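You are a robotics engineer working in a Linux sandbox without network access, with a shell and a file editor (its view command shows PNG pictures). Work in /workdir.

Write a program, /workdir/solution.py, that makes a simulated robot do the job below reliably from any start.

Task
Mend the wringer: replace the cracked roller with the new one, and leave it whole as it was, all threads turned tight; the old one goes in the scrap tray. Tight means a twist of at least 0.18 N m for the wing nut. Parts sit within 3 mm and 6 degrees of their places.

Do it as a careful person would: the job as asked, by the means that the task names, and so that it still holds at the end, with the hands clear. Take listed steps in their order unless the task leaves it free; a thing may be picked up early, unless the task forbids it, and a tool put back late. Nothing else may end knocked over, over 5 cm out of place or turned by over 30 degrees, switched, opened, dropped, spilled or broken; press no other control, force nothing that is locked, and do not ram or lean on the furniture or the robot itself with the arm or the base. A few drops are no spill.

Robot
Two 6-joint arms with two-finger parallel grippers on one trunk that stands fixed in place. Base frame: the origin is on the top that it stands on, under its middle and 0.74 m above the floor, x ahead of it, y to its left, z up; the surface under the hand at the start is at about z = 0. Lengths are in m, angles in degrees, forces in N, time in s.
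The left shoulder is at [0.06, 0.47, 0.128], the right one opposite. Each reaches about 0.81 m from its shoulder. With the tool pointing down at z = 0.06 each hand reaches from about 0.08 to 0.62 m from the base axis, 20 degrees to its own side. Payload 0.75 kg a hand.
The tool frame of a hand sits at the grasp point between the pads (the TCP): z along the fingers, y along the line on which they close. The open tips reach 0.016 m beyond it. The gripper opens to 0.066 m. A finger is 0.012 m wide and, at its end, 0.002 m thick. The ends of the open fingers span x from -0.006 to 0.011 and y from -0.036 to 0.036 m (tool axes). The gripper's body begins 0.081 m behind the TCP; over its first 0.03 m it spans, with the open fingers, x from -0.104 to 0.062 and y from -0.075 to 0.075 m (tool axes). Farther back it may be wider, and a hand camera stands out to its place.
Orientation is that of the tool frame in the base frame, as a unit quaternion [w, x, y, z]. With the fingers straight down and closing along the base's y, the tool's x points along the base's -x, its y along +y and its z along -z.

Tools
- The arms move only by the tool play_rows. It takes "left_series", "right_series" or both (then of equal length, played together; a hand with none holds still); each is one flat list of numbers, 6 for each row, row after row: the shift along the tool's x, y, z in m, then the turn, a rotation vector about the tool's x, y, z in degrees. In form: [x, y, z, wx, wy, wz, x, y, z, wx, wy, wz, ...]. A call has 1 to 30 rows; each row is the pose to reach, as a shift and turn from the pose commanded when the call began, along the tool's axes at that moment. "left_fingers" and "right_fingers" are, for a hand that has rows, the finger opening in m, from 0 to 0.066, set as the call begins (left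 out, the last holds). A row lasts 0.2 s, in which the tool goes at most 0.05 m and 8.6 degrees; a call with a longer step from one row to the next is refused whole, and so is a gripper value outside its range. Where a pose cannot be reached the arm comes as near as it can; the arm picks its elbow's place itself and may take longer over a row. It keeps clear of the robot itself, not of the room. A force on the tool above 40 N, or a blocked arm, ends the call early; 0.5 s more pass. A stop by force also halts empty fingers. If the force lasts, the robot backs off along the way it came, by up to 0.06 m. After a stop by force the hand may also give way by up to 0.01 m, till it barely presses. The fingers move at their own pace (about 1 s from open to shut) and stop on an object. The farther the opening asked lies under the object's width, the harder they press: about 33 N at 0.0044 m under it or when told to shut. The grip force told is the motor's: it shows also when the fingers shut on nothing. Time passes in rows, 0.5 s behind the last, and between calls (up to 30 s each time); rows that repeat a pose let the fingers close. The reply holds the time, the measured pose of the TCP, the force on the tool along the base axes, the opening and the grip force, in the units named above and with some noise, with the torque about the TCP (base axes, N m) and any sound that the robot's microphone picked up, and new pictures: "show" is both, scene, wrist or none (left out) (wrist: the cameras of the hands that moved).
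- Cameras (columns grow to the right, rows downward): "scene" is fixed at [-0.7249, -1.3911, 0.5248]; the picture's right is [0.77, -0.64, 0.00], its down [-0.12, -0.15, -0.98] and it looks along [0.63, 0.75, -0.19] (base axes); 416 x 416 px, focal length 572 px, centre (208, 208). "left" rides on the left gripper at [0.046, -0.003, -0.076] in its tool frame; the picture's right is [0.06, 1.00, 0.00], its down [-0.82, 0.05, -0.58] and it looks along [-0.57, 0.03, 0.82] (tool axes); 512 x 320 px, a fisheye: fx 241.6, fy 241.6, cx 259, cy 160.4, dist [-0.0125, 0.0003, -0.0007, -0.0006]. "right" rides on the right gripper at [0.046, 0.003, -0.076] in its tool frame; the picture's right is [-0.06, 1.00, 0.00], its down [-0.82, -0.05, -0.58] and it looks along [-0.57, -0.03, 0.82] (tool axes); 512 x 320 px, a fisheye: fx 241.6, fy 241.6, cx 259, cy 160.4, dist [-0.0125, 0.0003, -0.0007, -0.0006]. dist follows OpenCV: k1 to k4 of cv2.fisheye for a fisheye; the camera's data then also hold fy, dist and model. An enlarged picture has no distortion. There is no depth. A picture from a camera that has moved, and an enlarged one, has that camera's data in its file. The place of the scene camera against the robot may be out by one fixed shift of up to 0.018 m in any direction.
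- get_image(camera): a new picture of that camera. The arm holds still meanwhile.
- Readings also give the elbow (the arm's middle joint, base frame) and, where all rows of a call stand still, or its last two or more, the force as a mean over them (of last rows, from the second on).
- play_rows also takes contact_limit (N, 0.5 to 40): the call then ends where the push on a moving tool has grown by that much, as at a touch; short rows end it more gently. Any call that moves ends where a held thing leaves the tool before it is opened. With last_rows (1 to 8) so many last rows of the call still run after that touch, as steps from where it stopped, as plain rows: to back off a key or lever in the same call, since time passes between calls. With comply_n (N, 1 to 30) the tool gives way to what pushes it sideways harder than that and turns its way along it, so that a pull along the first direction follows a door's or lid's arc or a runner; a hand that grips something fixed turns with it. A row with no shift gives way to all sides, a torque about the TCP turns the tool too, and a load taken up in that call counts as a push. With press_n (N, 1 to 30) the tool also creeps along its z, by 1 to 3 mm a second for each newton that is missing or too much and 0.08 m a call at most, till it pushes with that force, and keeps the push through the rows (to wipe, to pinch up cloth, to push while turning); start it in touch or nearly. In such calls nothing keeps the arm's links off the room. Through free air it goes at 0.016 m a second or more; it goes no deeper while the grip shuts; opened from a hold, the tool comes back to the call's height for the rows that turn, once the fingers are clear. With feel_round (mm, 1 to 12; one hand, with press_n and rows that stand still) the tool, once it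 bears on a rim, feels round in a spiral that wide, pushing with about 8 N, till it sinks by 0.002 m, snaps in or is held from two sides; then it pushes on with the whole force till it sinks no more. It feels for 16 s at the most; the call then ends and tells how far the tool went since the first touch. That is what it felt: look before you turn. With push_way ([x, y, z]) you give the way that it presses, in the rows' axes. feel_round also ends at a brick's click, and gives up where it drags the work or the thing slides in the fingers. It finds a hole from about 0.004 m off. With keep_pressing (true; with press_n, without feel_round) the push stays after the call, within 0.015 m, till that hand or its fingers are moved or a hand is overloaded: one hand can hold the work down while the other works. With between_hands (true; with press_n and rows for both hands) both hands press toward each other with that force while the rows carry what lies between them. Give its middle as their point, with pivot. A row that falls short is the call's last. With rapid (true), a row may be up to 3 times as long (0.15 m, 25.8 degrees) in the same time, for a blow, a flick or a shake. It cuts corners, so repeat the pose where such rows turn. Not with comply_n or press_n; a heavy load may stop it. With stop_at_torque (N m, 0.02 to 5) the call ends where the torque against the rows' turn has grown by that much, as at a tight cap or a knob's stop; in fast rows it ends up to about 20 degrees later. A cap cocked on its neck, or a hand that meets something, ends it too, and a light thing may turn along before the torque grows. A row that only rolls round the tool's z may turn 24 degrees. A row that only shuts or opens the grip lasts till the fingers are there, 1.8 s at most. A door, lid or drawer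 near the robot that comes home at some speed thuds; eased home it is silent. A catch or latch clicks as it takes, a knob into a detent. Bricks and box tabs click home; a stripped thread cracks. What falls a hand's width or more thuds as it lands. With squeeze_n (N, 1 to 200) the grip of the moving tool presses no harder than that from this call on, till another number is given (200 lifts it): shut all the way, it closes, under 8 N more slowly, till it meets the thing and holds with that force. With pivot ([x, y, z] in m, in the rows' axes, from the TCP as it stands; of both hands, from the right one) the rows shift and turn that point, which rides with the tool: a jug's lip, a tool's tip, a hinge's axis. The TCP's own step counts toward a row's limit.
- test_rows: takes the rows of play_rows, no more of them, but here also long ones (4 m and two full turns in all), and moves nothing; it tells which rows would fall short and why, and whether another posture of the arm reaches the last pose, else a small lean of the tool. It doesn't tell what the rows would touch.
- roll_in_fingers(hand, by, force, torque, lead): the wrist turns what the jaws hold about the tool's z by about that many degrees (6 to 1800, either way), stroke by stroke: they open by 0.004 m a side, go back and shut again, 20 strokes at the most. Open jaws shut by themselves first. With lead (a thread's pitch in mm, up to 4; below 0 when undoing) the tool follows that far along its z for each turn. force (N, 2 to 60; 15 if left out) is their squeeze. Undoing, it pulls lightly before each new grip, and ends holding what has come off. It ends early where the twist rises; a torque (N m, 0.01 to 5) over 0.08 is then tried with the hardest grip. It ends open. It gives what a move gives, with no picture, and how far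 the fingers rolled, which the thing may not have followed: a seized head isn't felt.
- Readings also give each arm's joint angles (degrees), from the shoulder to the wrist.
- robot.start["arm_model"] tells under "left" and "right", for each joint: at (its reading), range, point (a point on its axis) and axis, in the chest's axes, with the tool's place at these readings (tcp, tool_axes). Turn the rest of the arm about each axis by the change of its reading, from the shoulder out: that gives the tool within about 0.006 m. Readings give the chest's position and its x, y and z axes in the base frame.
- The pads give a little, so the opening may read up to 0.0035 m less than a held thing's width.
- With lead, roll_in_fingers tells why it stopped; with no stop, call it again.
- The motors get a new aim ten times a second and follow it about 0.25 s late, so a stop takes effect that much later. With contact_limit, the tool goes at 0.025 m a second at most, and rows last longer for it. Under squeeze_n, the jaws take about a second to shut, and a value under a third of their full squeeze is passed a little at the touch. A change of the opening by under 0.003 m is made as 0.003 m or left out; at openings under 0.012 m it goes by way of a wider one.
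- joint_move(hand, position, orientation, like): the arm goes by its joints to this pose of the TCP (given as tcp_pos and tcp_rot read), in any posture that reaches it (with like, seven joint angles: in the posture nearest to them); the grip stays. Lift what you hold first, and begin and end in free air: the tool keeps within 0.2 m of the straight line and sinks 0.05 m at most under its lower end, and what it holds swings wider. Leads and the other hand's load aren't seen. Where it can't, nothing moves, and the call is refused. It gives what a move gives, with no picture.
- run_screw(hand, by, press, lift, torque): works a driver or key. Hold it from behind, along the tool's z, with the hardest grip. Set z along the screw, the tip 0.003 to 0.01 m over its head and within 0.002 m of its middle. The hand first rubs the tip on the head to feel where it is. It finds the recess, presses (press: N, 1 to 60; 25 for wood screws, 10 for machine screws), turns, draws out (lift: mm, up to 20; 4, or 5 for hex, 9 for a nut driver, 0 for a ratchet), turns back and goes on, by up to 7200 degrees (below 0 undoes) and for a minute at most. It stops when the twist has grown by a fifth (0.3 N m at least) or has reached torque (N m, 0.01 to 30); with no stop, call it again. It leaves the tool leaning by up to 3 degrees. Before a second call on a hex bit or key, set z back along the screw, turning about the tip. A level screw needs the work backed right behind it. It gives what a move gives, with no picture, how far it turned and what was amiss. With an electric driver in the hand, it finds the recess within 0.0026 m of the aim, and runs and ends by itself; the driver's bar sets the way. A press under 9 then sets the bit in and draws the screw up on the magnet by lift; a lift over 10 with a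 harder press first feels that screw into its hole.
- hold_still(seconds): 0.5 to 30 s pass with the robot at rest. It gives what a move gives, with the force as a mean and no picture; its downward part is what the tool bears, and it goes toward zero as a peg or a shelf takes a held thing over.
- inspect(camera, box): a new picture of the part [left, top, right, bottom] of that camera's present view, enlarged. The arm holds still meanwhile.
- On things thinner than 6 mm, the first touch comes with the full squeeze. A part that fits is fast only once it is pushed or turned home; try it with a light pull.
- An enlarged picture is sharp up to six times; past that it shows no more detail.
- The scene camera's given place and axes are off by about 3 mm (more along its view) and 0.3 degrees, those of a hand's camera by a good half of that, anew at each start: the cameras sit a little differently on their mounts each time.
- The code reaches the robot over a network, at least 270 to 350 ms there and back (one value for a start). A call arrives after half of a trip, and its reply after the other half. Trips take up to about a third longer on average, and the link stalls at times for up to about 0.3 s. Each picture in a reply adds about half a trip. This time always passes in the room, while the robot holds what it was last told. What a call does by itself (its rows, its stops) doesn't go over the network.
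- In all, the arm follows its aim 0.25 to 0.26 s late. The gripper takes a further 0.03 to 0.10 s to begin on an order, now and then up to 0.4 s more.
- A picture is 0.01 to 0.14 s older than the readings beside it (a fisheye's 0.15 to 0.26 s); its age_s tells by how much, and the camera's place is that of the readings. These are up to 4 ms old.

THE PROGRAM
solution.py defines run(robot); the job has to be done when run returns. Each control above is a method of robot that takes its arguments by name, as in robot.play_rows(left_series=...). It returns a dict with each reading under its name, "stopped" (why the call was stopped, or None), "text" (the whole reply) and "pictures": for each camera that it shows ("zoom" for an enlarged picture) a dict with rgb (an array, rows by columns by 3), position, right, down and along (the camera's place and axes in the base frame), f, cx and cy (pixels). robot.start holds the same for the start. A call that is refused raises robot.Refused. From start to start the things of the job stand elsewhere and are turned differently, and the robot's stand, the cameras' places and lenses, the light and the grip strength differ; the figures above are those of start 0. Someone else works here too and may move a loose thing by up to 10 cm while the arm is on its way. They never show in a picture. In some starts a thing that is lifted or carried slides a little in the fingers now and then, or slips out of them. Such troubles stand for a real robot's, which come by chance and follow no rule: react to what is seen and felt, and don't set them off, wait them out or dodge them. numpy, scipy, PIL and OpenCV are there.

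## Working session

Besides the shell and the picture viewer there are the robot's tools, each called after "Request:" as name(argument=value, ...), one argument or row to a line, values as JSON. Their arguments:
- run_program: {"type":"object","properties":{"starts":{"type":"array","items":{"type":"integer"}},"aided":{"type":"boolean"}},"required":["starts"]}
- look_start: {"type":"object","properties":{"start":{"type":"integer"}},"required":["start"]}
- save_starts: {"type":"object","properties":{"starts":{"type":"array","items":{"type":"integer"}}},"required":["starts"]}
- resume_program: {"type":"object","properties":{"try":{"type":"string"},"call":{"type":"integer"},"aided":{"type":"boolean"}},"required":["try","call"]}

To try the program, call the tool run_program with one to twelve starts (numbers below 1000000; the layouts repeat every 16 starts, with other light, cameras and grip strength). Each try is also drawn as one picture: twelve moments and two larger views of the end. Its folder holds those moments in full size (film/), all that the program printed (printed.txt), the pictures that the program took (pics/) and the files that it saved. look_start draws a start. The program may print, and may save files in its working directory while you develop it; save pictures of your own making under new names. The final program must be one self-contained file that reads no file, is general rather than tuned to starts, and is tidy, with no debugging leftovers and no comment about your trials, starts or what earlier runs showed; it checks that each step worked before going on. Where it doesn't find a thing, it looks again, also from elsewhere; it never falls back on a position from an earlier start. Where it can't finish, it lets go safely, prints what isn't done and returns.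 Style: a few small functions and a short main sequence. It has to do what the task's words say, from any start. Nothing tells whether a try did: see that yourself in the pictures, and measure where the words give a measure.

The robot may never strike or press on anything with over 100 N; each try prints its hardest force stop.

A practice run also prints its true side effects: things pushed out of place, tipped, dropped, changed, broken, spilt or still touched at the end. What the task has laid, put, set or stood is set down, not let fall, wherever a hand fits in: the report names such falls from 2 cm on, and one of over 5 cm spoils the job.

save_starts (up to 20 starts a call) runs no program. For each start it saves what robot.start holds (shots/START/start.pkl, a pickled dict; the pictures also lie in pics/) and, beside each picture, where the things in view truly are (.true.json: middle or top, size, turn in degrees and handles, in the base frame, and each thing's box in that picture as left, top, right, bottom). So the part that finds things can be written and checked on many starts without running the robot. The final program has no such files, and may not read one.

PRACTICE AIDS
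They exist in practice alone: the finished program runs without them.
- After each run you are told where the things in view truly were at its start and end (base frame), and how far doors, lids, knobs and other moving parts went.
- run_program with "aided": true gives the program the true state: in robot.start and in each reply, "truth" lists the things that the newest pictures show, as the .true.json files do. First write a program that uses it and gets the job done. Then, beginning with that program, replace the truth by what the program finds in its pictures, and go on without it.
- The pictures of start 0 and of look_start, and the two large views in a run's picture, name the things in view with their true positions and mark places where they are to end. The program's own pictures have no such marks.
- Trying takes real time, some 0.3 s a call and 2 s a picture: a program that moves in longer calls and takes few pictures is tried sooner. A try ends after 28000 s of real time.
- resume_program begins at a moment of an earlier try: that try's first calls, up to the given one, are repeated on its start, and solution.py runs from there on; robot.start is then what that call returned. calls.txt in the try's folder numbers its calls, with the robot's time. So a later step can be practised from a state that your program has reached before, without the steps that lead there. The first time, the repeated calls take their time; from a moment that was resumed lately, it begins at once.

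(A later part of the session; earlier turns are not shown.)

```bash
cd /workdir && cmp solution.py dev/old/final33.py && echo same && wc solution.py && grep -n -i -B3 -A6 "force\|stopped" runs/035_start2015/printed.txt | head -60
```

```text
same
 1639  9842 76282 solution.py
4-done: taking out the pressure bar
5-done: taking out the left bearing
6-done: taking out the right bearing
7:the right hand was stopped on its way
8-done: scrapping the cracked roller
9-done: putting in the new roller
10-done: putting in the left bearing
11-done: putting in the right bearing
12-done: putting in the pressure bar
13-done: screwing on the left wing nut
```

View /workdir/runs/035_start2015/film.png

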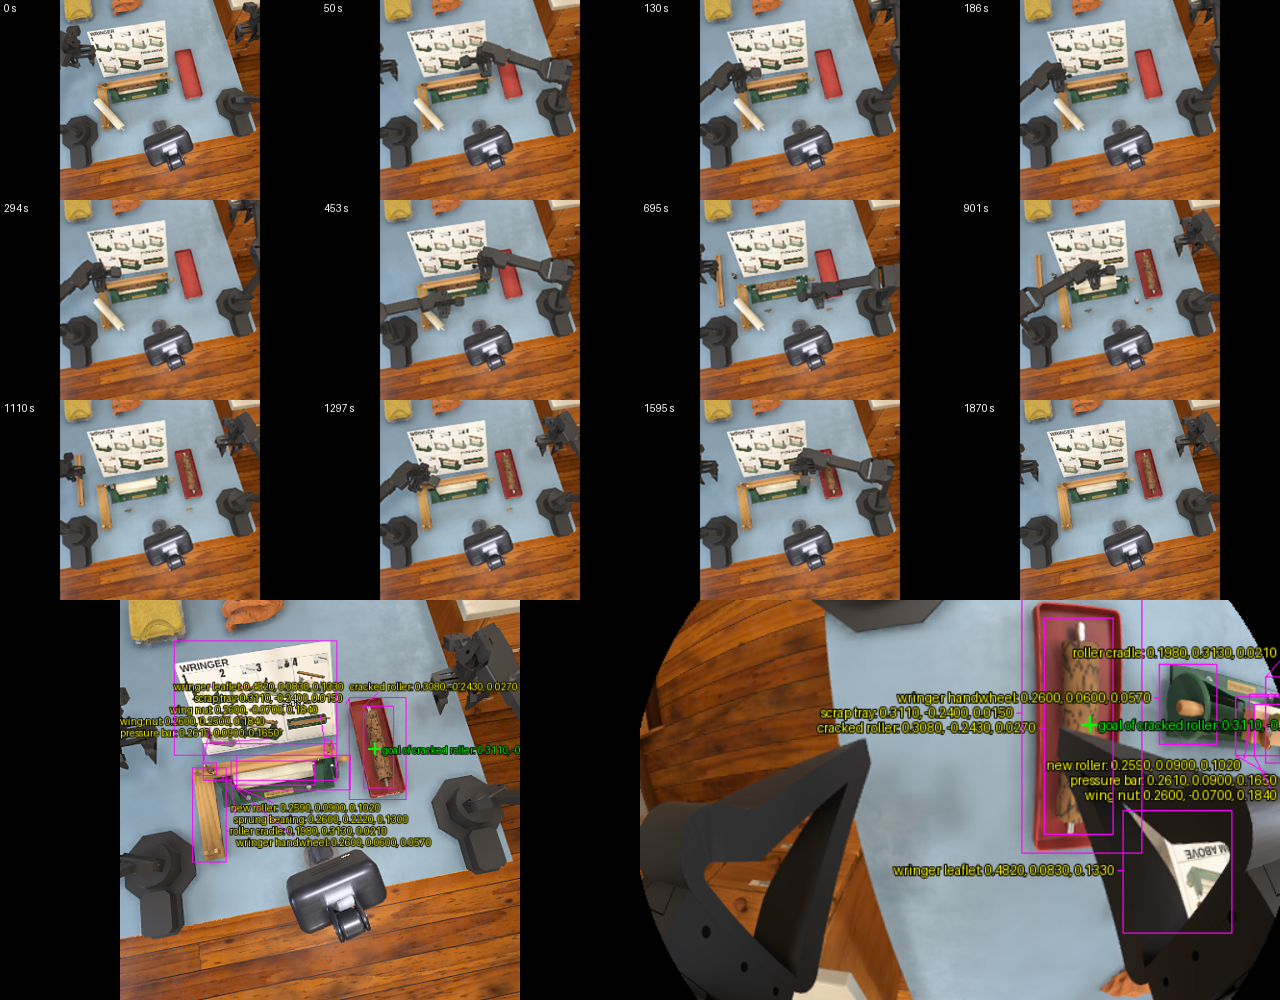

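```bash
cd /workdir && cat runs/035_start2015/printed.txt | head -50; grep -n -i "stop" runs/035_start2015/calls.txt | cut -c1-260 | head -30; wc -l runs/035_start2015/calls.txt; sed -n 1,3p runs/035_start2015/calls.txt | cut -c1-300
```

```text
done: finding the things
done: taking off the left wing nut
done: taking off the right wing nut
done: taking out the pressure bar
done: taking out the left bearing
done: taking out the right bearing
the right hand was stopped on its way
done: scrapping the cracked roller
done: putting in the new roller
done: putting in the left bearing
done: putting in the right bearing
done: putting in the pressure bar
done: screwing on the left wing nut
the right wing nut is not where it was
the right wing nut did not go home
the right wing nut did not go home
done: screwing on the right wing nut
done: tightening the left wing nut
done: tightening the right wing nut
done: checking the work
904 runs/035_start2015/calls.txt
1 2.2 s play_rows
2 4.2 s play_rows
3 7.0 s play_rows
```

```bash
cd /workdir && sed -n 1,420p solution.py
```

```text
"""Mend the wringer: take it apart, scrap the cracked roller, fit the new one, build it up again.

Lengths are in mm and angles in degrees. The world frame is the wringer's: its origin lies on the
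table under the wringer's middle, y runs along the rollers away from the handwheel, and z is up.
Things are found by fitting the outlines of their known shapes to the hand cameras' pictures; the
same fits on the wringer's frame calibrate the arms.
"""
from contextlib import suppress
from functools import lru_cache
from itertools import islice, product, takewhile

import cv2
import numpy as np
from numpy.linalg import inv, norm
from scipy import ndimage
from scipy.linalg import block_diag
from scipy.spatial import ConvexHull
from scipy.spatial.transform import Rotation


class Trouble(Exception):
    """A step did not work."""


class Lost(Trouble):
    """A part is not where it was."""


class Unreachable(Trouble):
    """The joints cannot follow a way, so it was not begun."""


# ---------------------------------------------------------------- poses

def rot(vector):
    return Rotation.from_rotvec(np.array(vector, float), degrees=True).as_matrix()


def rotvec(R):
    return Rotation.from_matrix(R).as_rotvec(degrees=True)


def pose(position=(0, 0, 0), R=np.eye(3)):
    T = np.eye(4)
    T[:3, :3], T[:3, 3] = R, position
    return T


def from_axes(position, axes):
    """Pose from a position in metres and three rounded axes."""
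    U, _, V = np.linalg.svd(np.transpose(axes))
    return pose(np.multiply(position, 1000), U @ V)


def twist(x):
    return pose(x[:3], rot(x[3:]))


def upright(position, yaw=0):
    return pose(position, rot([0, 0, yaw]))


def down(position, yaw=0, lean=0):
    """Tool pose with the fingers down; its camera looks toward yaw, and lean swings the tips that way."""
    return pose(position, rot([0, 0, yaw]) @ rot([0, 180 - lean, 0]))


def apply(T, points):
    return np.asarray(points) @ T[:3, :3].T + T[:3, 3]


def gap(A, B):
    """Shift and turn from B to A, in world axes."""
    return np.r_[A[:3, 3] - B[:3, 3], rotvec(A[:3, :3] @ B[:3, :3].T)]


def nudge(T, step):
    return pose(T[:3, 3] + step[:3], rot(step[3:]) @ T[:3, :3])


def raised(T, height):
    return pose([0, 0, height]) @ T


def backed(T, distance):
    return T @ pose([0, 0, -distance])


def heading(T):
    return np.degrees(np.arctan2(-T[0, 1], T[1, 1]))


def tilt_of(T):
    return np.degrees(np.arccos(np.clip(T[2, 2], -1, 1)))


def wrap(angle, period=360):
    return (angle + period / 2) % period - period / 2


def unit(v):
    return v / np.maximum(norm(v, axis=-1, keepdims=True), 1e-9)


# ---------------------------------------------------------------- shapes

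# Logarithms of red/green, blue/green and green.
COLOURS = dict(table=(-.13, .07, 5.1), wood=(.26, -.38, 5.0), brass=(.27, -.62, 4.7), red=(.81, -.11, 4.3),
               cream=(.04, -.13, 5.3), cracked=(.28, -.35, 4.6), finger=(.04, -.05, 3.8), label=(.15, -.5, 4.95),
               green=(-.27, -.19, 4.3), steel=(0, -.02, 4.9), brown=(.25, -.1, 3.9), paper=(.04, -.06, 5.3),
               any=(.04, -.05, 5.0))


class Solid:
    """A convex body of one colour; a floor is one that small things may fall onto."""

    def __init__(self, colour, points):
        self.colour, self.points = colour, np.array(points, float)
        hull = ConvexHull(self.points)
        self.faces, normals = hull.simplices, hull.equations[:, :3]
        self.planes = np.unique(hull.equations.round(6) + 0.0, axis=0)
        self.middle = self.points.mean(0)
        self.extent = np.abs(self.points - self.middle).max(0)
        self.floor = colour != 'paper' and self.points[:, 2].min() == 0 and self.points[:, 2].max() < 9
        self.edges = np.array([[*self.points[np.delete(face, k)], normals[i], normals[j]]
                               for i, face in enumerate(self.faces) for k, j in enumerate(hull.neighbors[i])
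                               if j > i and normals[i] @ normals[j] < .99999])

    def hit(self, origin, rays):
        """Distance along each ray to the body."""
        distance, m = np.full(len(rays), np.inf), self.middle - origin
        near = np.flatnonzero(m @ m - (rays @ m) ** 2 < self.extent @ self.extent)
        slope = rays[near] @ self.planes[:, :3].T + 1e-12
        t = -(self.planes[:, :3] @ origin + self.planes[:, 3]) / slope
        enter, leave = np.where(slope < 0, t, 0).max(1), np.where(slope > 0, t, np.inf).min(1)
        distance[near] = np.where((0 < enter) & (enter < leave), enter, np.inf)
        return distance


def box(colour, xs, ys, zs):
    return Solid(colour, [(x, y, z) for x in xs for y in ys for z in zs])


def prism(colour, axis, span, corners):
    return Solid(colour, [np.insert(np.array(c, float), axis, h) for h in span for c in corners])


def lathe(colour, axis, centre, profile):
    angle = np.radians(np.arange(0, 360, 12))
    ring = np.c_[np.cos(angle), np.sin(angle)]
    return Solid(colour, np.vstack([np.insert(centre + r * ring, axis, h, axis=1) for h, r in profile]))


STUD_Y, STUD_TOP, THREAD_START, BAR_TOP, PITCH = 160, 184.5, 180.7, 173, 1.25


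def frame_shape():
    solids = [Solid('green', [(a * (55 - c), b * (175.3 - c), z) for a in (1, -1) for b in (1, -1)
                              for c, z in ((0, 0), (0, 5.1), (1.5, 6.6))]),
              box('label', (-49.2, -32.7), (-45, 45), (6.6, 6.9)),
              lathe('cream', 1, (0, 55.3), [(-115, 21), (-113, 23.2), (113, 23.2), (115, 21)]),
              lathe('green', 1, (0, 55.3), [(-179, 43), (-181, 45), (-187.5, 45), (-189.5, 43)])]
    for s in (1, -1):
        cheek, lip = (118 * s, 142 * s), (118 * s, 121 * s)
        for f in (1, -1):
            jaws = [(cheek, [(12.5, 6.6), (46, 6.6), (26, 96.5), (12.5, 96.5)]),
                    (cheek, [(12.5, 96.5), (26, 96.5), (22, 127.5), (16.5, 127.5), (12.5, 121.5)]),
                    (lip, [(8.5, 96.5), (16.5, 96.5), (16.5, 127.5), (8.5, 119)])]
            solids += [*(prism('green', 1, span, np.multiply(corners, (f, 1))) for span, corners in jaws),
                       lathe('steel', 2, (40 * f, 95 * s), [(6.6, 7.5), (7.6, 7.5)])]
        solids += [prism('green', 0, (-20, 20), np.multiply([(142, 6.6), (156.6, 6.6), (156.6, 127.5), (144.5, 127.5),
                                                             (142, 123.5)], (s, 1))),
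                   box('green', (-12.5, 12.5), cheek, (6.6, 96.5)),
                   lathe('green', 2, (0, STUD_Y * s), [(6.6, 11.3), (127, 11.3), (157, 7.6)]),
                   lathe('steel', 2, (0, STUD_Y * s), [(157, 4), (STUD_TOP - 1.5, 4), (STUD_TOP, 2.7)])]
    return solids


def nut_shape():
    wing = [(7, 1.5), (16, 3), (23, 12), (21.5, 22), (15, 22), (7, 10)]
    return [lathe('brass', 2, (0, 0), [(0, 9), (10, 9)]), lathe('brass', 2, (0, 0), [(10, 4.3), (10.05, 4.3)]),
            *(prism('brass', 0, (-2.2, 2.2), np.multiply(wing, (s, 1))) for s in (1, -1))]


def bar_shape():
    return [box('wood', (-17, 17), (-180, 180), (-8, 8))]


def bearing_shape():
    return [box('brown', (-12, 12), (-10, 10), (0, 26)), lathe('steel', 2, (0, 0), [(26, 8.3), (50.5, 8.3)]),
            lathe('steel', 2, (0, 0), [(50.5, 9), (52, 9)])]


def roller_shape(colour):
    return [lathe(colour, 1, (0, 0), [(-114.5, 21), (-112.5, 23), (112.5, 23), (114.5, 21)]),
            lathe('steel', 1, (0, 0), [(-139.5, 5), (139.5, 5)])]


def tray_shape():
    return [box('red', (-55, 55), (-165, 165), (0, 4)),
            *(box('red', (52 * s, 55 * s), (-165, 165), (4, 30)) for s in (1, -1)),
            *(box('red', (-55, 55), (162 * s, 165 * s), (4, 30)) for s in (1, -1))]


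def cradle_shape():
    return [box('wood', (-30, 30), (-145, 145), (0, 8)),
            *(box('wood', (-20, 20), (122 * s, 134 * s), (8, 42)) for s in (1, -1))]


def leaflet_shape():
    return [prism('paper', 1, (-210, 210), [(-96.5, 0), (-95.5, 0), (56, 265)]),
            box('paper', (-95, 96.5), (-210, 210), (0, 1))]


def robot_shape():
    """The mast and the arms' feet, in the robot's base frame."""
    return [lathe('finger', 2, (0, 0), [(0, 50), (130, 48), (600, 20)]),
            *(lathe('finger', 2, (60, 470 * s), [(0, 105), (20, 105), (170, 60)]) for s in (1, -1))]


def finger_shape(opening):
    corners = np.array([(-1.9, 0, 16), (7.8, 0, 16), (-1.9, 2.9, 16), (7.8, 2.9, 16),
                        (-27.5, 7, -55), (22, 7, -55), (-27.5, 34, -55), (22, 34, -55)]) + (0, opening / 2, 0)
    return [Solid('finger', corners * (1, s, 1)) for s in (1, -1)]


def hand_shape(opening):
    return [*finger_shape(opening),
            *(box('finger', (-28, 22), (s * opening / 2, s * (opening / 2 + 36)), (-81, -55)) for s in (1, -1)),
            box('finger', (-32, 32), (-75, 75), (-108, -81)), box('finger', (30, 62), (-18, 18), (-105, -64)),
            box('finger', (-104, -32), (-34, 34), (-160, -100)), box('finger', (-36, 36), (-36, 36), (-230, -108))]


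def skin(solids, spacing):
    """Points over the surfaces of the solids."""
    points = []
    for solid in solids:
        for corners in solid.points[solid.faces]:
            n = int(norm(corners - np.roll(corners, 1, 0), axis=1).max() / spacing) + 1
            i, j = np.tril_indices(n + 1)
            points.append(np.c_[n - i, i - j, j] / n @ corners)
    points = np.vstack(points)
    return points[np.unique((points / spacing * 1.5).round(), axis=0, return_index=True)[1]]


@lru_cache
def hand_points(opening):
    return np.vstack([skin(finger_shape(opening), 7), skin(hand_shape(opening)[2:], 14)])


class Thing:
    """Solids at a pose T. Left alone, it lies on the table in one of its rests, turned by about one of its yaws,
    or on the wringer at one of its perches."""
    name, rests, perches = 'thing', [np.eye(4)], []

    def __init__(self, solids, T=np.eye(4), yaws=range(-90, 90, 5)):
        self.solids, self.T, self.yaws = solids, T, yaws
        self.small = max(solid.extent.max() for solid in solids) < 30

    def at(self, T):
        return Thing(self.solids, T)


def clear_of(points, things, margin):
    """Whether all the points keep the margin from the things."""
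    for thing in things:
        local = apply(inv(thing.T), points)
        low, high = local.min(0) - margin, local.max(0) + margin
        for solid in thing.solids:
            if ((low < solid.middle + solid.extent) & (solid.middle - solid.extent < high)).all():
                near = local[(np.abs(local - solid.middle) < solid.extent + margin).all(1)]
                if (near @ solid.planes[:, :3].T + solid.planes[:, 3] < margin).all(1).any():
                    return False
    return True


def cast(things, origin, rays):
    """Distance to the first solid on each ray, and its number (-1 for none)."""
    distances = np.array([solid.hit(apply(inv(thing.T), origin), rays @ thing.T[:3, :3])
                          for thing in things for solid in thing.solids])
    nearest = distances.min(0)
    return nearest, np.where(np.isfinite(nearest), distances.argmin(0), -1)


# ---------------------------------------------------------------- pictures

class View:
    """A picture and its camera; T is the camera's pose."""

    def __init__(self, picture, base=np.eye(4)):
        self.f = np.array([picture['f'], picture.get('fy', picture['f'])])
        self.centre = np.array([picture['cx'], picture['cy']]) - .5
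        self.lens = [*picture['dist'][::-1], 1] if picture.get('model') == 'fisheye' else None
        self.T = base @ from_axes(picture['position'], [picture[k] for k in ('right', 'down', 'along')])
        self.log = np.log(cv2.GaussianBlur(picture['rgb'].astype(np.float32), (0, 0), .7) + 12)
        self.own = []
        self.balance()

    def balance(self):
        """Takes the colour cast out, going by the table."""
        seen, cast = tint(self.log[::4, ::4]).reshape(-1, 3) - COLOURS['table'], np.zeros(3)
        for radius in (.25, .15, .1, .1):
            near = (norm((seen - cast)[:, :2], axis=1) < radius) & (seen[:, 2] > -.7) & (seen[:, 1] - seen[:, 0] > -.17)
            if near.mean() > .08:
                cast = np.median(seen[near], 0)
        self.log -= np.float32([cast[0], 0, cast[1]])

    def project(self, points):
        Q = apply(inv(self.T), points)
        if self.lens is None:
            return self.centre + self.f * Q[..., :2] / np.maximum(Q[..., 2:], .1)
        angle = np.arctan2(norm(Q[..., :2], axis=-1, keepdims=True), Q[..., 2:])
        return self.centre + self.f * unit(Q[..., :2]) * angle * np.polyval(self.lens, np.minimum(angle, 1.4) ** 2)

    def rays(self, pixels):
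        m = (pixels - self.centre) / self.f
        angle = radius = norm(m, axis=-1, keepdims=True)
        for _ in range(4):
            angle = np.arctan(radius) if self.lens is None else radius / np.polyval(self.lens, angle ** 2)
        return np.concatenate([unit(m) * np.sin(angle), np.cos(angle)], -1) @ self.T[:3, :3].T

    def shows(self, pixels):
        inside = ((pixels > 3) & (pixels < np.array(self.log.shape[1::-1]) - 4)).all(-1)
        return inside if self.lens is None else inside & (norm(pixels - self.centre, axis=-1) < 250)


def sample(image, pixels):
    """The image's values at any array of pixel positions."""
    flat = pixels.reshape(-1, 2).astype(np.float32)
    rows = np.pad(flat, ((0, 1000 - len(flat) % 1000), (0, 0))).reshape(-1, 1000, 2)
    values = cv2.remap(image, rows, None, cv2.INTER_LINEAR, borderMode=cv2.BORDER_REPLICATE)
    return values.reshape(-1, *image.shape[2:])[:len(flat)].reshape(pixels.shape[:-1] + image.shape[2:])


def tint(log):
    """Log RGB in the terms of COLOURS."""
    return log @ np.array([[1, 0, 0], [-1, -1, 1], [0, 1, 0]], np.float32)


def across(view, points, tangents):
    """Pixels of edge points, and the edges' normals in the picture."""
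    pixels = view.project(points)
    return pixels, unit(view.project(points + .1 * tangents) - pixels)[:, ::-1] * (-1, 1)


def outline(view, things, others):
    """Visible edge points of the things: points, pixels, normals and the colours on both sides."""
    eye, rows = view.T[:3, 3], []
    for number, (T, solid) in enumerate((thing.T, solid) for thing in things for solid in thing.solids):
        a, b, n1, n2 = (solid.edges @ T[:3, :3].T).transpose(1, 0, 2)
        a, b = a + T[:3, 3], b + T[:3, 3]
        front1, front2 = ((eye - a) * n1).sum(1) > 0, ((eye - a) * n2).sum(1) > 0
        drawn = (front1 != front2) | (front1 & ((n1 * n2).sum(1) < .85))
        length = norm(b - a, axis=1) / norm((a + b) / 2 - eye, axis=1) * view.f[0]
        count = np.minimum(length / 4 + np.arange(len(a)) * .618 % 1, 300).astype(int) * drawn
        edge = np.repeat(np.arange(len(a)), count)
        along = (np.arange(len(edge)) - (np.cumsum(count) - count)[edge] + .5) / count[edge]
        rows.append(np.c_[a[edge] + (b - a)[edge] * along[:, None], unit(b - a)[edge], np.full(len(edge), number)])
    rows = np.vstack(rows)
    rows = rows[view.shows(view.project(rows[:, :3]))]
    points, owner, scene = rows[:, :3], rows[:, 6], [*things, *others, *view.own]
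    pixels, normals = across(view, points, rows[:, 3:6])
    rays = np.vstack([unit(points - eye), view.rays(pixels - 2 * normals), view.rays(pixels + 2 * normals)])
    distance, solid = (x.reshape(3, -1) for x in cast(scene, eye, rays))
    keep = (distance[0] > norm(points - eye, axis=1) - .4) & (solid[1:] == owner).any(0)
    colours = np.array([s.colour for thing in scene for s in thing.solids] + ['table'])
    return points[keep], pixels[keep], normals[keep], colours[solid[1:, keep]]


def find_edges(view, pixels, normals, sides, window):
    """Along each normal, the offset of the best step between the expected colours, and its weight."""
    steps, weights = np.arange(-window - 2.5, window + 2.6, .5), np.array([1, 1, .25])
    line = pixels[:, None] + steps[:, None] * normals[:, None]
    log = sum(sample(view.log, line + k * normals[:, None, ::-1] * (1, -1)) for k in (-1, 0, 1)) / 3
    seen, alike = tint(log) * weights, (sides[0] == sides[1])[:, None]
    before, after = (np.array([COLOURS[c] for c in side]).reshape(-1, 1, 3) * weights for side in sides)
    change = seen[:, 7:-3] - seen[:, 3:-7]
    score = np.where(alike, np.abs(change[..., 2]), (change * unit(after - before)).sum(2))
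    for colour, expected, side in ((seen[:, :-10], before, sides[0]), (seen[:, 10:], after, sides[1])):
        score = score * np.exp(-np.minimum(norm(colour - expected, axis=2), .5) ** 2 / .15 * (side != 'any')[:, None])
    row, best = np.arange(len(pixels)), np.argmax(score * np.exp(-.5 * (steps[5:-5] / window) ** 2), 1)
    weight = np.clip(score[row, best] / .06, 0, 1) * (0 < best) * (best < 4 * window) * np.where(alike[:, 0], .5, 1)
    ramp = np.exp(log[row[:, None], best[:, None] + np.arange(1, 10)])
    rise = (np.diff(ramp, axis=1) * (ramp[:, -1:] - ramp[:, :1])).sum(2)
    rise = np.maximum(rise - .4 * rise.max(1, keepdims=True), 0) + 1e-9
    return steps[best + 5] + rise @ np.arange(-1.75, 2, .5) / rise.sum(1), weight


def solve(residual, x, weight, spread, scale):
    """One robust least-squares step with a prior of zero: the estimate, its information, the residuals."""
    J = np.array([residual(x + e) - residual(x - e) for e in np.eye(len(x)) * .01]).T / .02
    start, step, prior = residual(x), 0 * x, np.diag(np.array(spread, float) ** -2)
    for width in (3, 2, 1.5, 1, 1, 1):
        k = weight / (1 + ((start + J @ step) / scale / width) ** 2) ** 2 / scale ** 2 / 8
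        information = J.T @ (J * k[:, None]) + prior
        step = -np.linalg.solve(information, J.T @ (k * start) + prior @ x)
    return x + step, information, start + J @ step


class Fit:
    """Moves things together, by about `spread` in the axes of `frame`, till their edges match the picture.

    Edges are sought within `reach` pixels. motion: what to apply to the poses; T: the first thing's new pose;
    share: the part of the `count` edge points that matches.
    """

    def __init__(self, view, things, others, frame, spread, reach):
        x, self.motion = np.zeros(6), np.eye(4)
        for window in (w for w in (24, 18, 16, 12, 8, 6, 4, 2.5, 2) if w <= reach):
            points, pixels, normals, sides = outline(view, [t.at(self.motion @ t.T) for t in things], others)
            offset, weight = find_edges(view, pixels, normals, sides, window)
            local = apply(inv(self.motion @ frame), points)

            def residual(x):
                return ((view.project(apply(frame @ twist(x), local)) - pixels) * normals).sum(1) - offset

            x, self.information, miss = solve(residual, x, weight, spread, max(window / 4, .6))
            self.motion = frame @ twist(x) @ inv(frame)
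        borders = sides[0] != sides[1]
        self.count = borders.sum()
```

```bash
cd /workdir && sed -n 420,900p solution.py
```

```text
        self.count = borders.sum()
        self.share = ((np.abs(miss) < 1) & (weight > .3) & borders).sum() / max(self.count, 20)
        self.T = self.motion @ things[0].T


def finger_shift(view, tool, opening):
    """How far the camera sits off its place on the tool, going by the rims of the open fingers."""
    rim = np.array([[(15, 18.5, -20), (7.8, 2.9, 16)], [(-1.9, 0, 16), (-14.9, 3.6, -20)]]) + (0, opening / 2, 0)
    lines = [(a * (1, s, 1), (b - a) * (1, s, 1), s) for a, b in rim for s in (1, -1)]
    points = np.array([a + d * t for a, d, _ in lines for t in np.linspace(.08, .92, 24)])
    tangents = np.repeat([-s * unit(d) for _, d, s in lines], 24, 0) @ tool[:3, :3].T
    sides, x = np.repeat([['any'], ['finger']], len(points), 1), np.zeros(3)
    for window in (12, 8, 5, 3, 2):
        pixels, normals = across(view, apply(tool, points - x), tangents)
        offset, weight = find_edges(view, pixels, normals, sides, window)

        def residual(x):
            return ((view.project(apply(tool, points - x)) - pixels) * normals).sum(1) - offset

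        x = solve(residual, x, weight, [6, 6, 6], max(window / 4, .5))[0]
    return x


def likeness(view, known):
    """At every second pixel: how far the camera sees, and how like each colour it is, unless a known thing is why."""
    seen, scene = tint(view.log[::2, ::2]), [*known, *view.own]
    misfit = {name: (((seen - colour) * (1, 1, .15)) ** 2).sum(2) for name, colour in COLOURS.items() if name != 'any'}
    least = np.min(list(misfit.values()), 0)
    like = {name: np.exp((least - value) / .012) for name, value in misfit.items()}
    pixels = 2. * np.moveaxis(np.indices(least.shape)[::-1], 0, 2)
    depth, solid = (x.reshape(least.shape) for x in cast(scene, view.T[:3, 3], view.rays(pixels).reshape(-1, 3)))
    depth[~view.shows(pixels) | ((like['finger'] > .9) & (seen[..., 2] < 3.9))] = 0
    floors = np.array([s.floor for thing in scene for s in thing.solids] + [True])[solid]
    like['any'] = (1 - like['table']) * np.where(ndimage.binary_erosion(floors, iterations=2), 1, .6)
    names, new = np.array([s.colour for thing in scene for s in thing.solids] + [''])[solid], 1
    for name in set(names.flat) - {''}:
        new = new * (1 - like[name] * ndimage.binary_dilation(names == name, iterations=2))
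    like = {name: np.float32(value * new) for name, value in like.items()}
    return np.float32(np.minimum(depth, 3000)), {**like, 'none': 1 - like['any']}


def marks(thing):
    """Well spread points just under the thing's surface and on the table round it, and their colours.

    The small parts shine, so any colour but that of what they lie on will do for them.
    """
    solids = [s for s in thing.solids if (thing.small or s.colour not in ('steel', 'label')) and s.extent.min() > .5]
    points = [s.middle + (skin([s], max(norm(s.extent) / 12, 2)) - s.middle) * np.maximum(1 - 3 / s.extent, .4)
              for s in solids]
    colours = np.repeat([s.colour for s in solids], [len(p) for p in points])
    points, above = apply(thing.T, np.vstack(points)), np.array([0, 0, 500])
    first = cast([Thing(solids, thing.T)], above, unit(points - above))[1]
    shown = np.array([s.colour for s in solids])[first] == colours
    points, colours, distance, chosen = points[shown], np.where(thing.small, 'any', colours[shown]), np.inf, [0]
    while len(chosen) < (20 if thing.small else 60):
        distance = np.minimum(distance, norm(points - points[chosen[-1]], axis=1))
        chosen.append(distance.argmax())
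    low, high = points.min(0) - 14, points.max(0) + 14
    ring = [(low + (high - low) * (i / 4, j / 4, 0)) * (1, 1, 0)
            for i, j in product(range(5), repeat=2) if {i, j} & {0, 4}]
    return np.vstack([points[chosen], ring]), [*colours[chosen], *['none' if thing.small else 'table'] * len(ring)]


class Evidence:
    """What several views tell of the colours over a level patch, besides the known things."""
    CELL = 4

    def __init__(self, views, known, centre, reach):
        self.xs, self.ys = (np.arange(c - r, c + r, self.CELL) for c, r in zip(centre, reach))
        self.maps, self.levels, self.height = [(view, *likeness(view, known)) for view in views], {}, centre[2]

    def level(self, z, colour):
        """The evidence for a colour at a height; what no view shows counts a little."""
        if (z, colour) not in self.levels:
            points = np.stack(np.meshgrid(self.xs, self.ys, [self.height + z], indexing='ij'), -1)[:, :, 0]
            total, count = .03, .1
            for view, depth, like in self.maps:
                pixels = view.project(points)
                visible = view.shows(pixels) & (norm(points - view.T[:3, 3], axis=2) < sample(depth, pixels / 2) + 8)
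                total, count = total + visible * sample(like[colour], pixels / 2), count + visible
            self.levels[z, colour] = np.float32(total / count)
        return self.levels[z, colour]

    def at(self, points, colour):
        """The evidence for a colour on the table under the points."""
        return sample(self.level(0, colour), (points[:, 1::-1] - (self.ys[0], self.xs[0])) / self.CELL)

    def score(self, points, colours):
        """For each place on the grid, the mean evidence at the points shifted there."""
        total = 0
        for (x, y, z), colour in zip(points, colours):
            level = self.level(z // 8 * 8 + 4 if z < 48 else z // 16 * 16 + 8, colour)
            total = total + cv2.warpAffine(level, np.c_[np.eye(2), [-y / self.CELL, -x / self.CELL]], level.shape[::-1])
        return total / len(points)

    def best(self, thing, count):
        """The likeliest poses of a thing in each of its rests, with their scores; for a small one, at three places."""
        scores = np.array([[self.score(points @ rot([0, 0, yaw]).T, colours).ravel() for yaw in thing.yaws]
                           for points, colours in (marks(thing.at(rest)) for rest in thing.rests)])
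        grid, least, found = np.array(list(product(self.xs, self.ys, [self.height]))), max(.35, scores.max() - .25), []
        for _ in range(3 if thing.small else 1):
            near = norm(grid - grid[scores.max((0, 1)).argmax()], axis=1) < (30 if thing.small else np.inf)
            for rest, rows in zip(thing.rests, scores[..., near]):
                chosen = []
                for k in np.argsort(-rows.max(1)):
                    T, score = upright(grid[near][rows[k].argmax()], thing.yaws[k]) @ rest, rows[k].max()
                    if len(chosen) < count and score > least and all(np.abs(gap(T, c[0])).max() > 16 for c in chosen):
                        chosen.append((T, score))
                found += chosen
            scores[..., near] = 0
        return found


# ---------------------------------------------------------------- arms

REACH = 597


class Chain:
    """Kinematics of one arm."""
    JOINTS = [0, 1, 3, 4, 5, 6]

    def __init__(self, start, name, base):
        model, chest = start['arm_model'][name], base @ from_axes(start['chest position'], start['chest axes'])
        self.zero, self.range, points, axes = (np.array(model[key])[self.JOINTS]
                                               for key in ('at', 'range', 'point', 'axis'))
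        self.points, self.axes = apply(chest, 1000 * points), unit(axes @ chest[:3, :3].T)
        self.range[4, 0] = 12  # a straight wrist would have to spin to follow the tool
        self.tool = chest @ from_axes(model['tcp'], model['tool_axes'])

    def forward(self, q):
        """Tool pose and Jacobian."""
        M, points, axes = np.eye(4), [], []
        for R, point, axis in zip(rot(self.axes * (q - self.zero)[:, None]), self.points, self.axes):
            points.append(apply(M, point))
            axes.append(M[:3, :3] @ axis)
            M = M @ pose(point - R @ point, R)
        T = M @ self.tool
        return T, np.c_[np.radians(np.cross(axes, T[:3, 3] - points)), axes].T

    def inverse(self, T, q):
        """Joint angles near q for the pose, whatever their ranges."""
        weights = np.array([1, 1, 1, 4, 4, 4])
        for _ in range(40):
            reached, J = self.forward(q)
            miss, J = gap(T, reached), J * weights[:, None]
            if np.abs(miss).max() < .05:
                return q
            step = np.linalg.solve(J.T @ J + .3 * np.eye(6), J.T @ (miss * weights))
            q = q + step * min(1, 20 / np.abs(step).max())
        raise Unreachable(f'{T[:3, 3].round()} is out of reach')

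    def reserve(self, q):
        """How far each joint is from the end of its range."""
        return np.minimum(q - self.range[:, 0], self.range[:, 1] - q)


class Arm:
    """One arm with its camera.

    Two Kalman filters make it exact. One holds the errors of the readings: joint offsets, camera mount,
    place of the base, and a local rest. The other holds how far each joint sags and lags behind its command.
    """

    def __init__(self, robot, name, side):
        self.robot, self.name, self.side, self.reply, self.base = robot, name, side, robot.start, np.eye(4)
        self.chain, self.command = Chain(robot.start, name, self.base), self.read
        self.part, self.hold, self.width = None, None, 0
        self.mount = inv(self.read) @ View(robot.start['pictures'][name], self.base).T
        self.errors = np.zeros(24)
        self.doubt = np.diag(np.ravel([(1, 1, 1, 3, 3, 3), (3, 3, 2, .3, .3, .3),
                                       (20, 20, 2, .3, .3, 3), (.5, .5, .5, .2, .2, .2)]) ** 2)
        self.give = np.array([(0, 0, lag, 0) for lag in (.27, .42, .48, .1, .1, .3)])
        self.give_doubt = np.array([np.diag([.4, .5, .35 * lag, .1]) ** 2 for lag in self.give[:, 2]])
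        self.unloaded = self.give, self.give_doubt

    def rebase(self, base):
        self.command = base @ inv(self.base) @ self.command
        self.base, self.chain = base, Chain(self.robot.start, self.name, base)

    def adopt_base(self):
        """Moves the base to where the calibration has found it."""
        centre = pose((0, 0, 100))
        self.rebase(nudge(centre, self.errors[12:18]) @ inv(centre) @ self.base)
        self.errors[12:18] = 0

    def value(self, key):
        return np.array(self.reply[f'{self.name}_{key}'])

    @property
    def read(self):
        R = Rotation.from_quat(np.roll(self.value('tcp_rot'), -1)).as_matrix()
        return self.base @ pose(1000 * self.value('tcp_pos'), R)

    @property
    def q(self):
        return self.value('joint angles')[Chain.JOINTS]

    @property
    def opening(self):
        return 1000 * self.value('grip_width')

    @property
    def push(self):
        return self.value('contact_force')[2]

    @property
    def tool(self):
        return self.corrected(self.read, self.q)

    def effects(self, T, q, camera=False):
        """How each error moves the tool, or the tool as its camera judges it."""
        R, base = T[:3, :3] * camera, np.eye(6)
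        base[:3, 3:] = np.radians(np.cross(np.eye(3), T[:3, 3] - (0, 0, 100))).T
        return np.hstack([self.chain.forward(q)[1], block_diag(R, R), base, np.eye(6)])

    def corrected(self, read, q):
        return nudge(read, self.effects(read, q) @ self.errors)

    def learn(self, effects, measured, noise):
        gain = self.doubt @ effects.T @ inv(effects @ self.doubt @ effects.T + noise)
        self.errors = self.errors + gain @ measured
        self.doubt = self.doubt - gain @ effects @ self.doubt

    def aim(self, T, q):
        """The reading and joint angles at which the tool truly is at T."""
        read = T
        for _ in range(2):
            read = nudge(read, gap(T, self.corrected(read, q)))
            q = self.chain.inverse(read, q)
        return nudge(read, gap(T, self.corrected(read, q))), q

    def bearing(self, T):
        """The direction from the shoulder to the wrist, which is also the middle of the hand's range of headings."""
        x, y, _ = apply(T, (0, 0, -200)) - self.chain.points[1]
        return np.degrees(np.arctan2(y, x))

    def wrist(self, T):
        """The heading of T, unwrapped."""
        return self.bearing(T) + wrap(heading(T) - self.bearing(T))

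    def stretch(self, T):
        return norm(apply(T, (0, 0, -200)) - self.chain.points[1])

    def forearm(self, T):
        """Points from the wrist to the elbow, which stands over the line to the shoulder."""
        wrist, shoulder = apply(T, (0, 0, -200)), self.chain.points[1]
        line = unit(wrist - shoulder)
        rise = unit((0, 0, 1) - line[2] * line) * np.sqrt(303 ** 2 - self.stretch(T) ** 2 / 4)
        return np.linspace(wrist, (wrist + shoulder) / 2 + rise, 20)

    def reaches(self, T):
        """Whether the pose is within reach with some reserve."""
        if not 200 < self.stretch(T) < REACH or abs(self.bearing(T)) > 120:
            return False
        q, start = self.chain.zero.copy(), self.chain.tool
        q[0] += (self.bearing(T) - self.bearing(start)) * self.chain.axes[0, 2]
        q[5] += (wrap(heading(T) - self.bearing(T)) - wrap(heading(start) - self.bearing(start))) * self.side
        try:
            return (self.chain.reserve(self.aim(T, q)[1]) > (3, 3, 3, 3, 4, 12)).all()
        except Unreachable:
            return False

    def line(self, A, B, step):
        yaw, shift = np.array([0, 0, self.wrist(B) - self.wrist(A)]), B[:3, 3] - A[:3, 3]
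        tilt = rotvec(rot(-yaw) @ B[:3, :3] @ A[:3, :3].T)
        count = int(max(norm(shift) / step, norm(tilt + yaw) / 7.5)) + 1
        return [pose(A[:3, 3] + shift * t, rot(yaw * t) @ rot(tilt * t) @ A[:3, :3])
                for t in np.arange(1, count + 1) / count]

    def play(self, commands, opening=None, **options):
        """Sends the commanded poses as rows; tells whether they ran to their end."""
        poses = [self.command]
        for T in commands:
            step, last = gap(T, poses[-1]), poses[-1]
            local = step[3:] @ last[:3, :3]
            rolls = norm(step[:3]) < 1e-6 and norm(local[:2]) < 1e-6
            count = int(max(norm(step[:3]) / 48, norm(local) / (23 if rolls else 8.4))) + 1
            poses += [nudge(last, step * k / count) for k in range(1, count + 1)]
        if opening is not None:
            options[self.name + '_fingers'] = opening / 1000
        for i in range(1, len(poses), 30):
            steps = [inv(self.command) @ T for T in poses[i:i + 30]]
            rows = [float(v) for T in steps for v in (*T[:3, 3] / 1000, *rotvec(T[:3, :3]))]
            self.reply = self.robot.play_rows(**{self.name + '_series': rows}, **options)
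            self.command = self.command @ steps[-1]
            stopped = self.reply['stopped'] or 'out of reach' in self.reply['text']
            if stopped:
                self.command = self.lead(self.read, self.q)
                break
        if self.part:
            self.part.T = self.tool @ self.hold
            self.feel()
        return not stopped

    def trail(self, q, way=0):
        """What each joint's sag and lag go by: its lever, and the way it moves."""
        lever = self.chain.forward(q)[1][2] / -10
        return np.c_[np.ones(6), lever, -way * np.ones(6), -way * np.abs(lever)]

    def lead(self, read, q, way=0):
        """The command that brings the joints, moving that way, to a reading; or with no way, rests them there."""
        return nudge(read, -self.chain.forward(q)[1] @ (self.give * self.trail(q, way)).sum(1))

    def feel(self):
        """Makes sure that the part is still between the fingers."""
        if self.opening < self.width - 4:
            self.reply = self.robot.hold_still(seconds=1)
            part, self.width = self.part, self.opening
            if self.opening < 2:
                self.load(None)
                if part.small:
                    part.T = upright((*part.T[:2, 3], 0), heading(part.T))
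                raise Lost(f'the {part.name} has slipped out of the fingers')

    def load(self, part):
        """Notes what the hand now holds."""
        self.part, self.hold, self.width = part, part and inv(self.tool) @ part.T, self.opening
        if part:
            self.unloaded = self.give.copy(), self.give_doubt.copy()
            self.give_doubt += np.diag([0, 2, 0, .5]) ** 2 * part.mass ** 2
        else:
            self.give, self.give_doubt = self.unloaded

    def move(self, *goals, step=40, free=True, **options):
        """Straight moves of the true tool. Free ones, which touch nothing, teach sag and lag."""
        start, first = self.tool, self.q
        q = turned = self.aim(start, first)[1]
        way, commands, least = np.zeros(6), [], np.minimum(self.chain.reserve(first), 1) - .5
        for A, B in zip((start, *goals), goals):
            for T in self.line(A, B, step):
                read, q = self.aim(T, q)
                if (self.chain.reserve(q) < least).any():
                    raise Unreachable(f'the {self.name} arm cannot follow the way to {B[:3, 3].round()}')
                moved = np.abs(q - turned) > .03
                way, turned = np.where(moved, np.sign(q - turned), way), np.where(moved, q, turned)
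                commands.append(self.lead(read, q, way))
            commands += commands[-1:] * 2
        if not self.play(commands + [self.lead(read, q)], **options):
            raise Trouble(f'the {self.name} hand was stopped on its way')
        distance = norm(gap(goals[-1], start)[:3])
        self.errors[18:] *= np.exp(-distance / 150)
        self.doubt[18:, 18:] += np.diag([.25] * 3 + [.0225] * 3) * min(1, distance / 100 + .05)
        self.give_doubt += np.diag([np.abs(q - first)[1:3].max() * .006 + .02, 0, .01, 0]) ** 2
        J = self.chain.forward(q)[1]
        misses = np.linalg.solve(J.T @ J + np.eye(6) * .01, J.T @ gap(self.read, read))
        for j in np.flatnonzero(way * free):
            h, doubt = self.trail(q, way)[j], self.give_doubt[j]
            doubt[0, 0] += max(0, misses[j] ** 2 - 9 * h @ doubt @ h - .25)
            gain = doubt @ h / (h @ doubt @ h + .005)
            self.give[j] += gain * misses[j]
            doubt -= np.outer(gain, h @ doubt)

    def settle(self, T, tolerance=.5, tries=3):
        """Comes down to T till it is there; the joints' friction then acts the same way each time."""
        for _ in range(tries):
            if np.abs(gap(self.tool, T)).max() > tolerance:
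                self.move(raised(T, 5), T)

    def relax(self):
        """Takes the push off whatever the hand bears on."""
        self.play([self.lead(self.read, self.q)])
        for _ in range(3):
            if self.push > 6:
                self.play([raised(self.command, 1.2)])

    def grip(self, opening):
        self.play([self.command], opening)

    def look(self, zoom=None):
        if zoom is None:
            picture = self.robot.get_image(camera=self.name)['pictures'][self.name]
        else:
            picture = self.robot.inspect(camera=self.name, box=zoom)['pictures']['zoom']
        view = View(picture, self.base)
        view.read = view.T @ inv(self.mount)
        return self.place(view)

    def place(self, view):
        """Puts the view's camera and the fingers where the calibration has them."""
        view.tool = self.corrected(view.read, self.q)
        view.T = view.tool @ twist(self.errors[6:12]) @ self.mount
        view.own = [Thing(finger_shape(self.opening), view.tool)]
        return view

    def calibrate_mount(self, views):
        shift = np.median([finger_shift(view, view.T @ inv(self.mount), self.opening) for view in views], 0)
        self.learn(np.eye(24)[6:9], shift - self.errors[6:9], np.diag([.1, .1, .3]))

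    def calibrate(self, view, known, others):
        """Corrects the arm by where the view shows the known things; tells whether it found them."""
        effects = self.effects(view.read, self.q, camera=True)
        spread = 2 * np.sqrt(np.diag(effects @ self.doubt @ effects.T)) + [1, 1, 1, .3, .3, .3]
        fits = []
        for reach in (6, 12, 16, 24) if spread[:3].max() > 10 else (6, 12):
            if not fits or fits[0].share < .7 or spread[:3].max() > 5:
                fits.append(Fit(view, known, others, pose(view.tool[:3, 3]), spread, reach))
        fit = max(fits, key=lambda fit: fit.share)
        if fit.share < .55 or fit.count < 60:
            return False
        noise = inv(fit.information) + np.diag([.04] * 3 + [.005] * 3)
        self.learn(effects, gap(inv(fit.motion) @ view.tool, view.tool), noise)
        self.place(view)
        return True


# ---------------------------------------------------------------- the bench

OPEN = 66


def on_wringer(T):
    return T[2, 3] > 90


def on_floor(T, things):
    """The pose T, raised from the table onto the floor of a thing where there is one."""
    depth = cast(things, np.array([*T[:2, 3], 9]), np.array([[0, 0, -1]]))[0][0]
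    return raised(T, max(0, 9 - depth))


class Part(Thing):
    """A part of the wringer.

    depth: how far it sits in its seat; chamfer: how far outward the seat's mouth lies;
    point: where the fingers take it; width: what they then read.
    sides, leans and shifts vary the grip; rolls and turns leave the part looking the same.
    tilts: the tilts in the fingers that the hand's own camera can tell apart.
    falls: the spins and tilts with which it may lie after a fall; waists: the heights and sides to take it by then.
    """
    sides, leans, shifts, rolls, turns, falls = (90, -90), (0,), (0,), (0,), (0,), ()
    chamfer, mass, tilts = 0, .05, (0, 8, -8, 16, -16)

    def __init__(self, name, solids, seat):
        super().__init__(solids, pose(seat))
        self.name, self.seat, self.points, self.landings = name, self.T, skin(solids, 4 if self.small else 8), []
        self.rests = [self.resting(np.eye(3)), *(self.resting(rot([0, tilt * s, 0]) @ rot([0, 0, spin]))
                                                  for spin, tilt in self.falls for s in (1, -1))]
        self.perches = [self.seat @ twist([0, 0, self.depth * rise, tilt, 0, 0])
                        for rise, tilt in ((0, 0), (1, 0), (.5, 5), (.5, -5))]

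    def resting(self, R):
        """The pose, turned by R, in which it touches the table round the origin."""
        points = self.points @ R.T
        return pose(-(points.min(0) + points.max(0) * (1, 1, 0)) / (2, 2, 1), R)

    @property
    def fitted(self):
        return on_wringer(self.T) and norm(gap(self.T, self.seat)[:2]) < 12 and not self.toppled

    @property
    def toppled(self):
        return self.small and tilt_of(self.T) > 40

    def grips(self):
        """The proper tool poses, in the part's frame."""
        return [upright((0, shift, self.point[1]), side) @ down((self.point[0], 0, 0), 0, lean)
                for side, lean, shift in product(self.sides, self.leans, self.shifts)]

    def makeshift_grips(self, skew):
        """Tool poses that would hold a small part as it lies, with the fingertips just off what it lies on."""
        x, y, _ = self.T[:3, 2 * self.toppled]
        floor, grips = apply(self.T, self.points)[:, 2].min(), []
        for (waist, side), turn, lean in product(self.waists, (0, 180), (0, 15, -15, 30, -30, 45, -45)):
            middle, angle = apply(self.T, (0, 0, waist)), np.radians(abs(lean))
            yaw = np.degrees(np.arctan2(y, x)) + side + turn + skew
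            depth = (min(middle[2] - floor - .5, 10) - 5 * np.sin(angle)) / np.cos(angle)
            grips.append(inv(self.T) @ down(middle, yaw, lean) @ pose([-3, 0, depth - 16]))
        return grips

    def between(self, grip):
        """From where to where the part reaches between the fingers."""
        x, y, z = apply(inv(grip), self.points).T
        y = np.append(y[(np.abs(x - 3) < 9) & (z < 16)], 0)
        return np.array([y.min(), y.max()])

    def opening(self, grip, room):
        return min(OPEN, round(2 * np.abs(self.between(grip)).max()) + room)

    def alike(self, T):
        """The poses that come to the same as T."""
```

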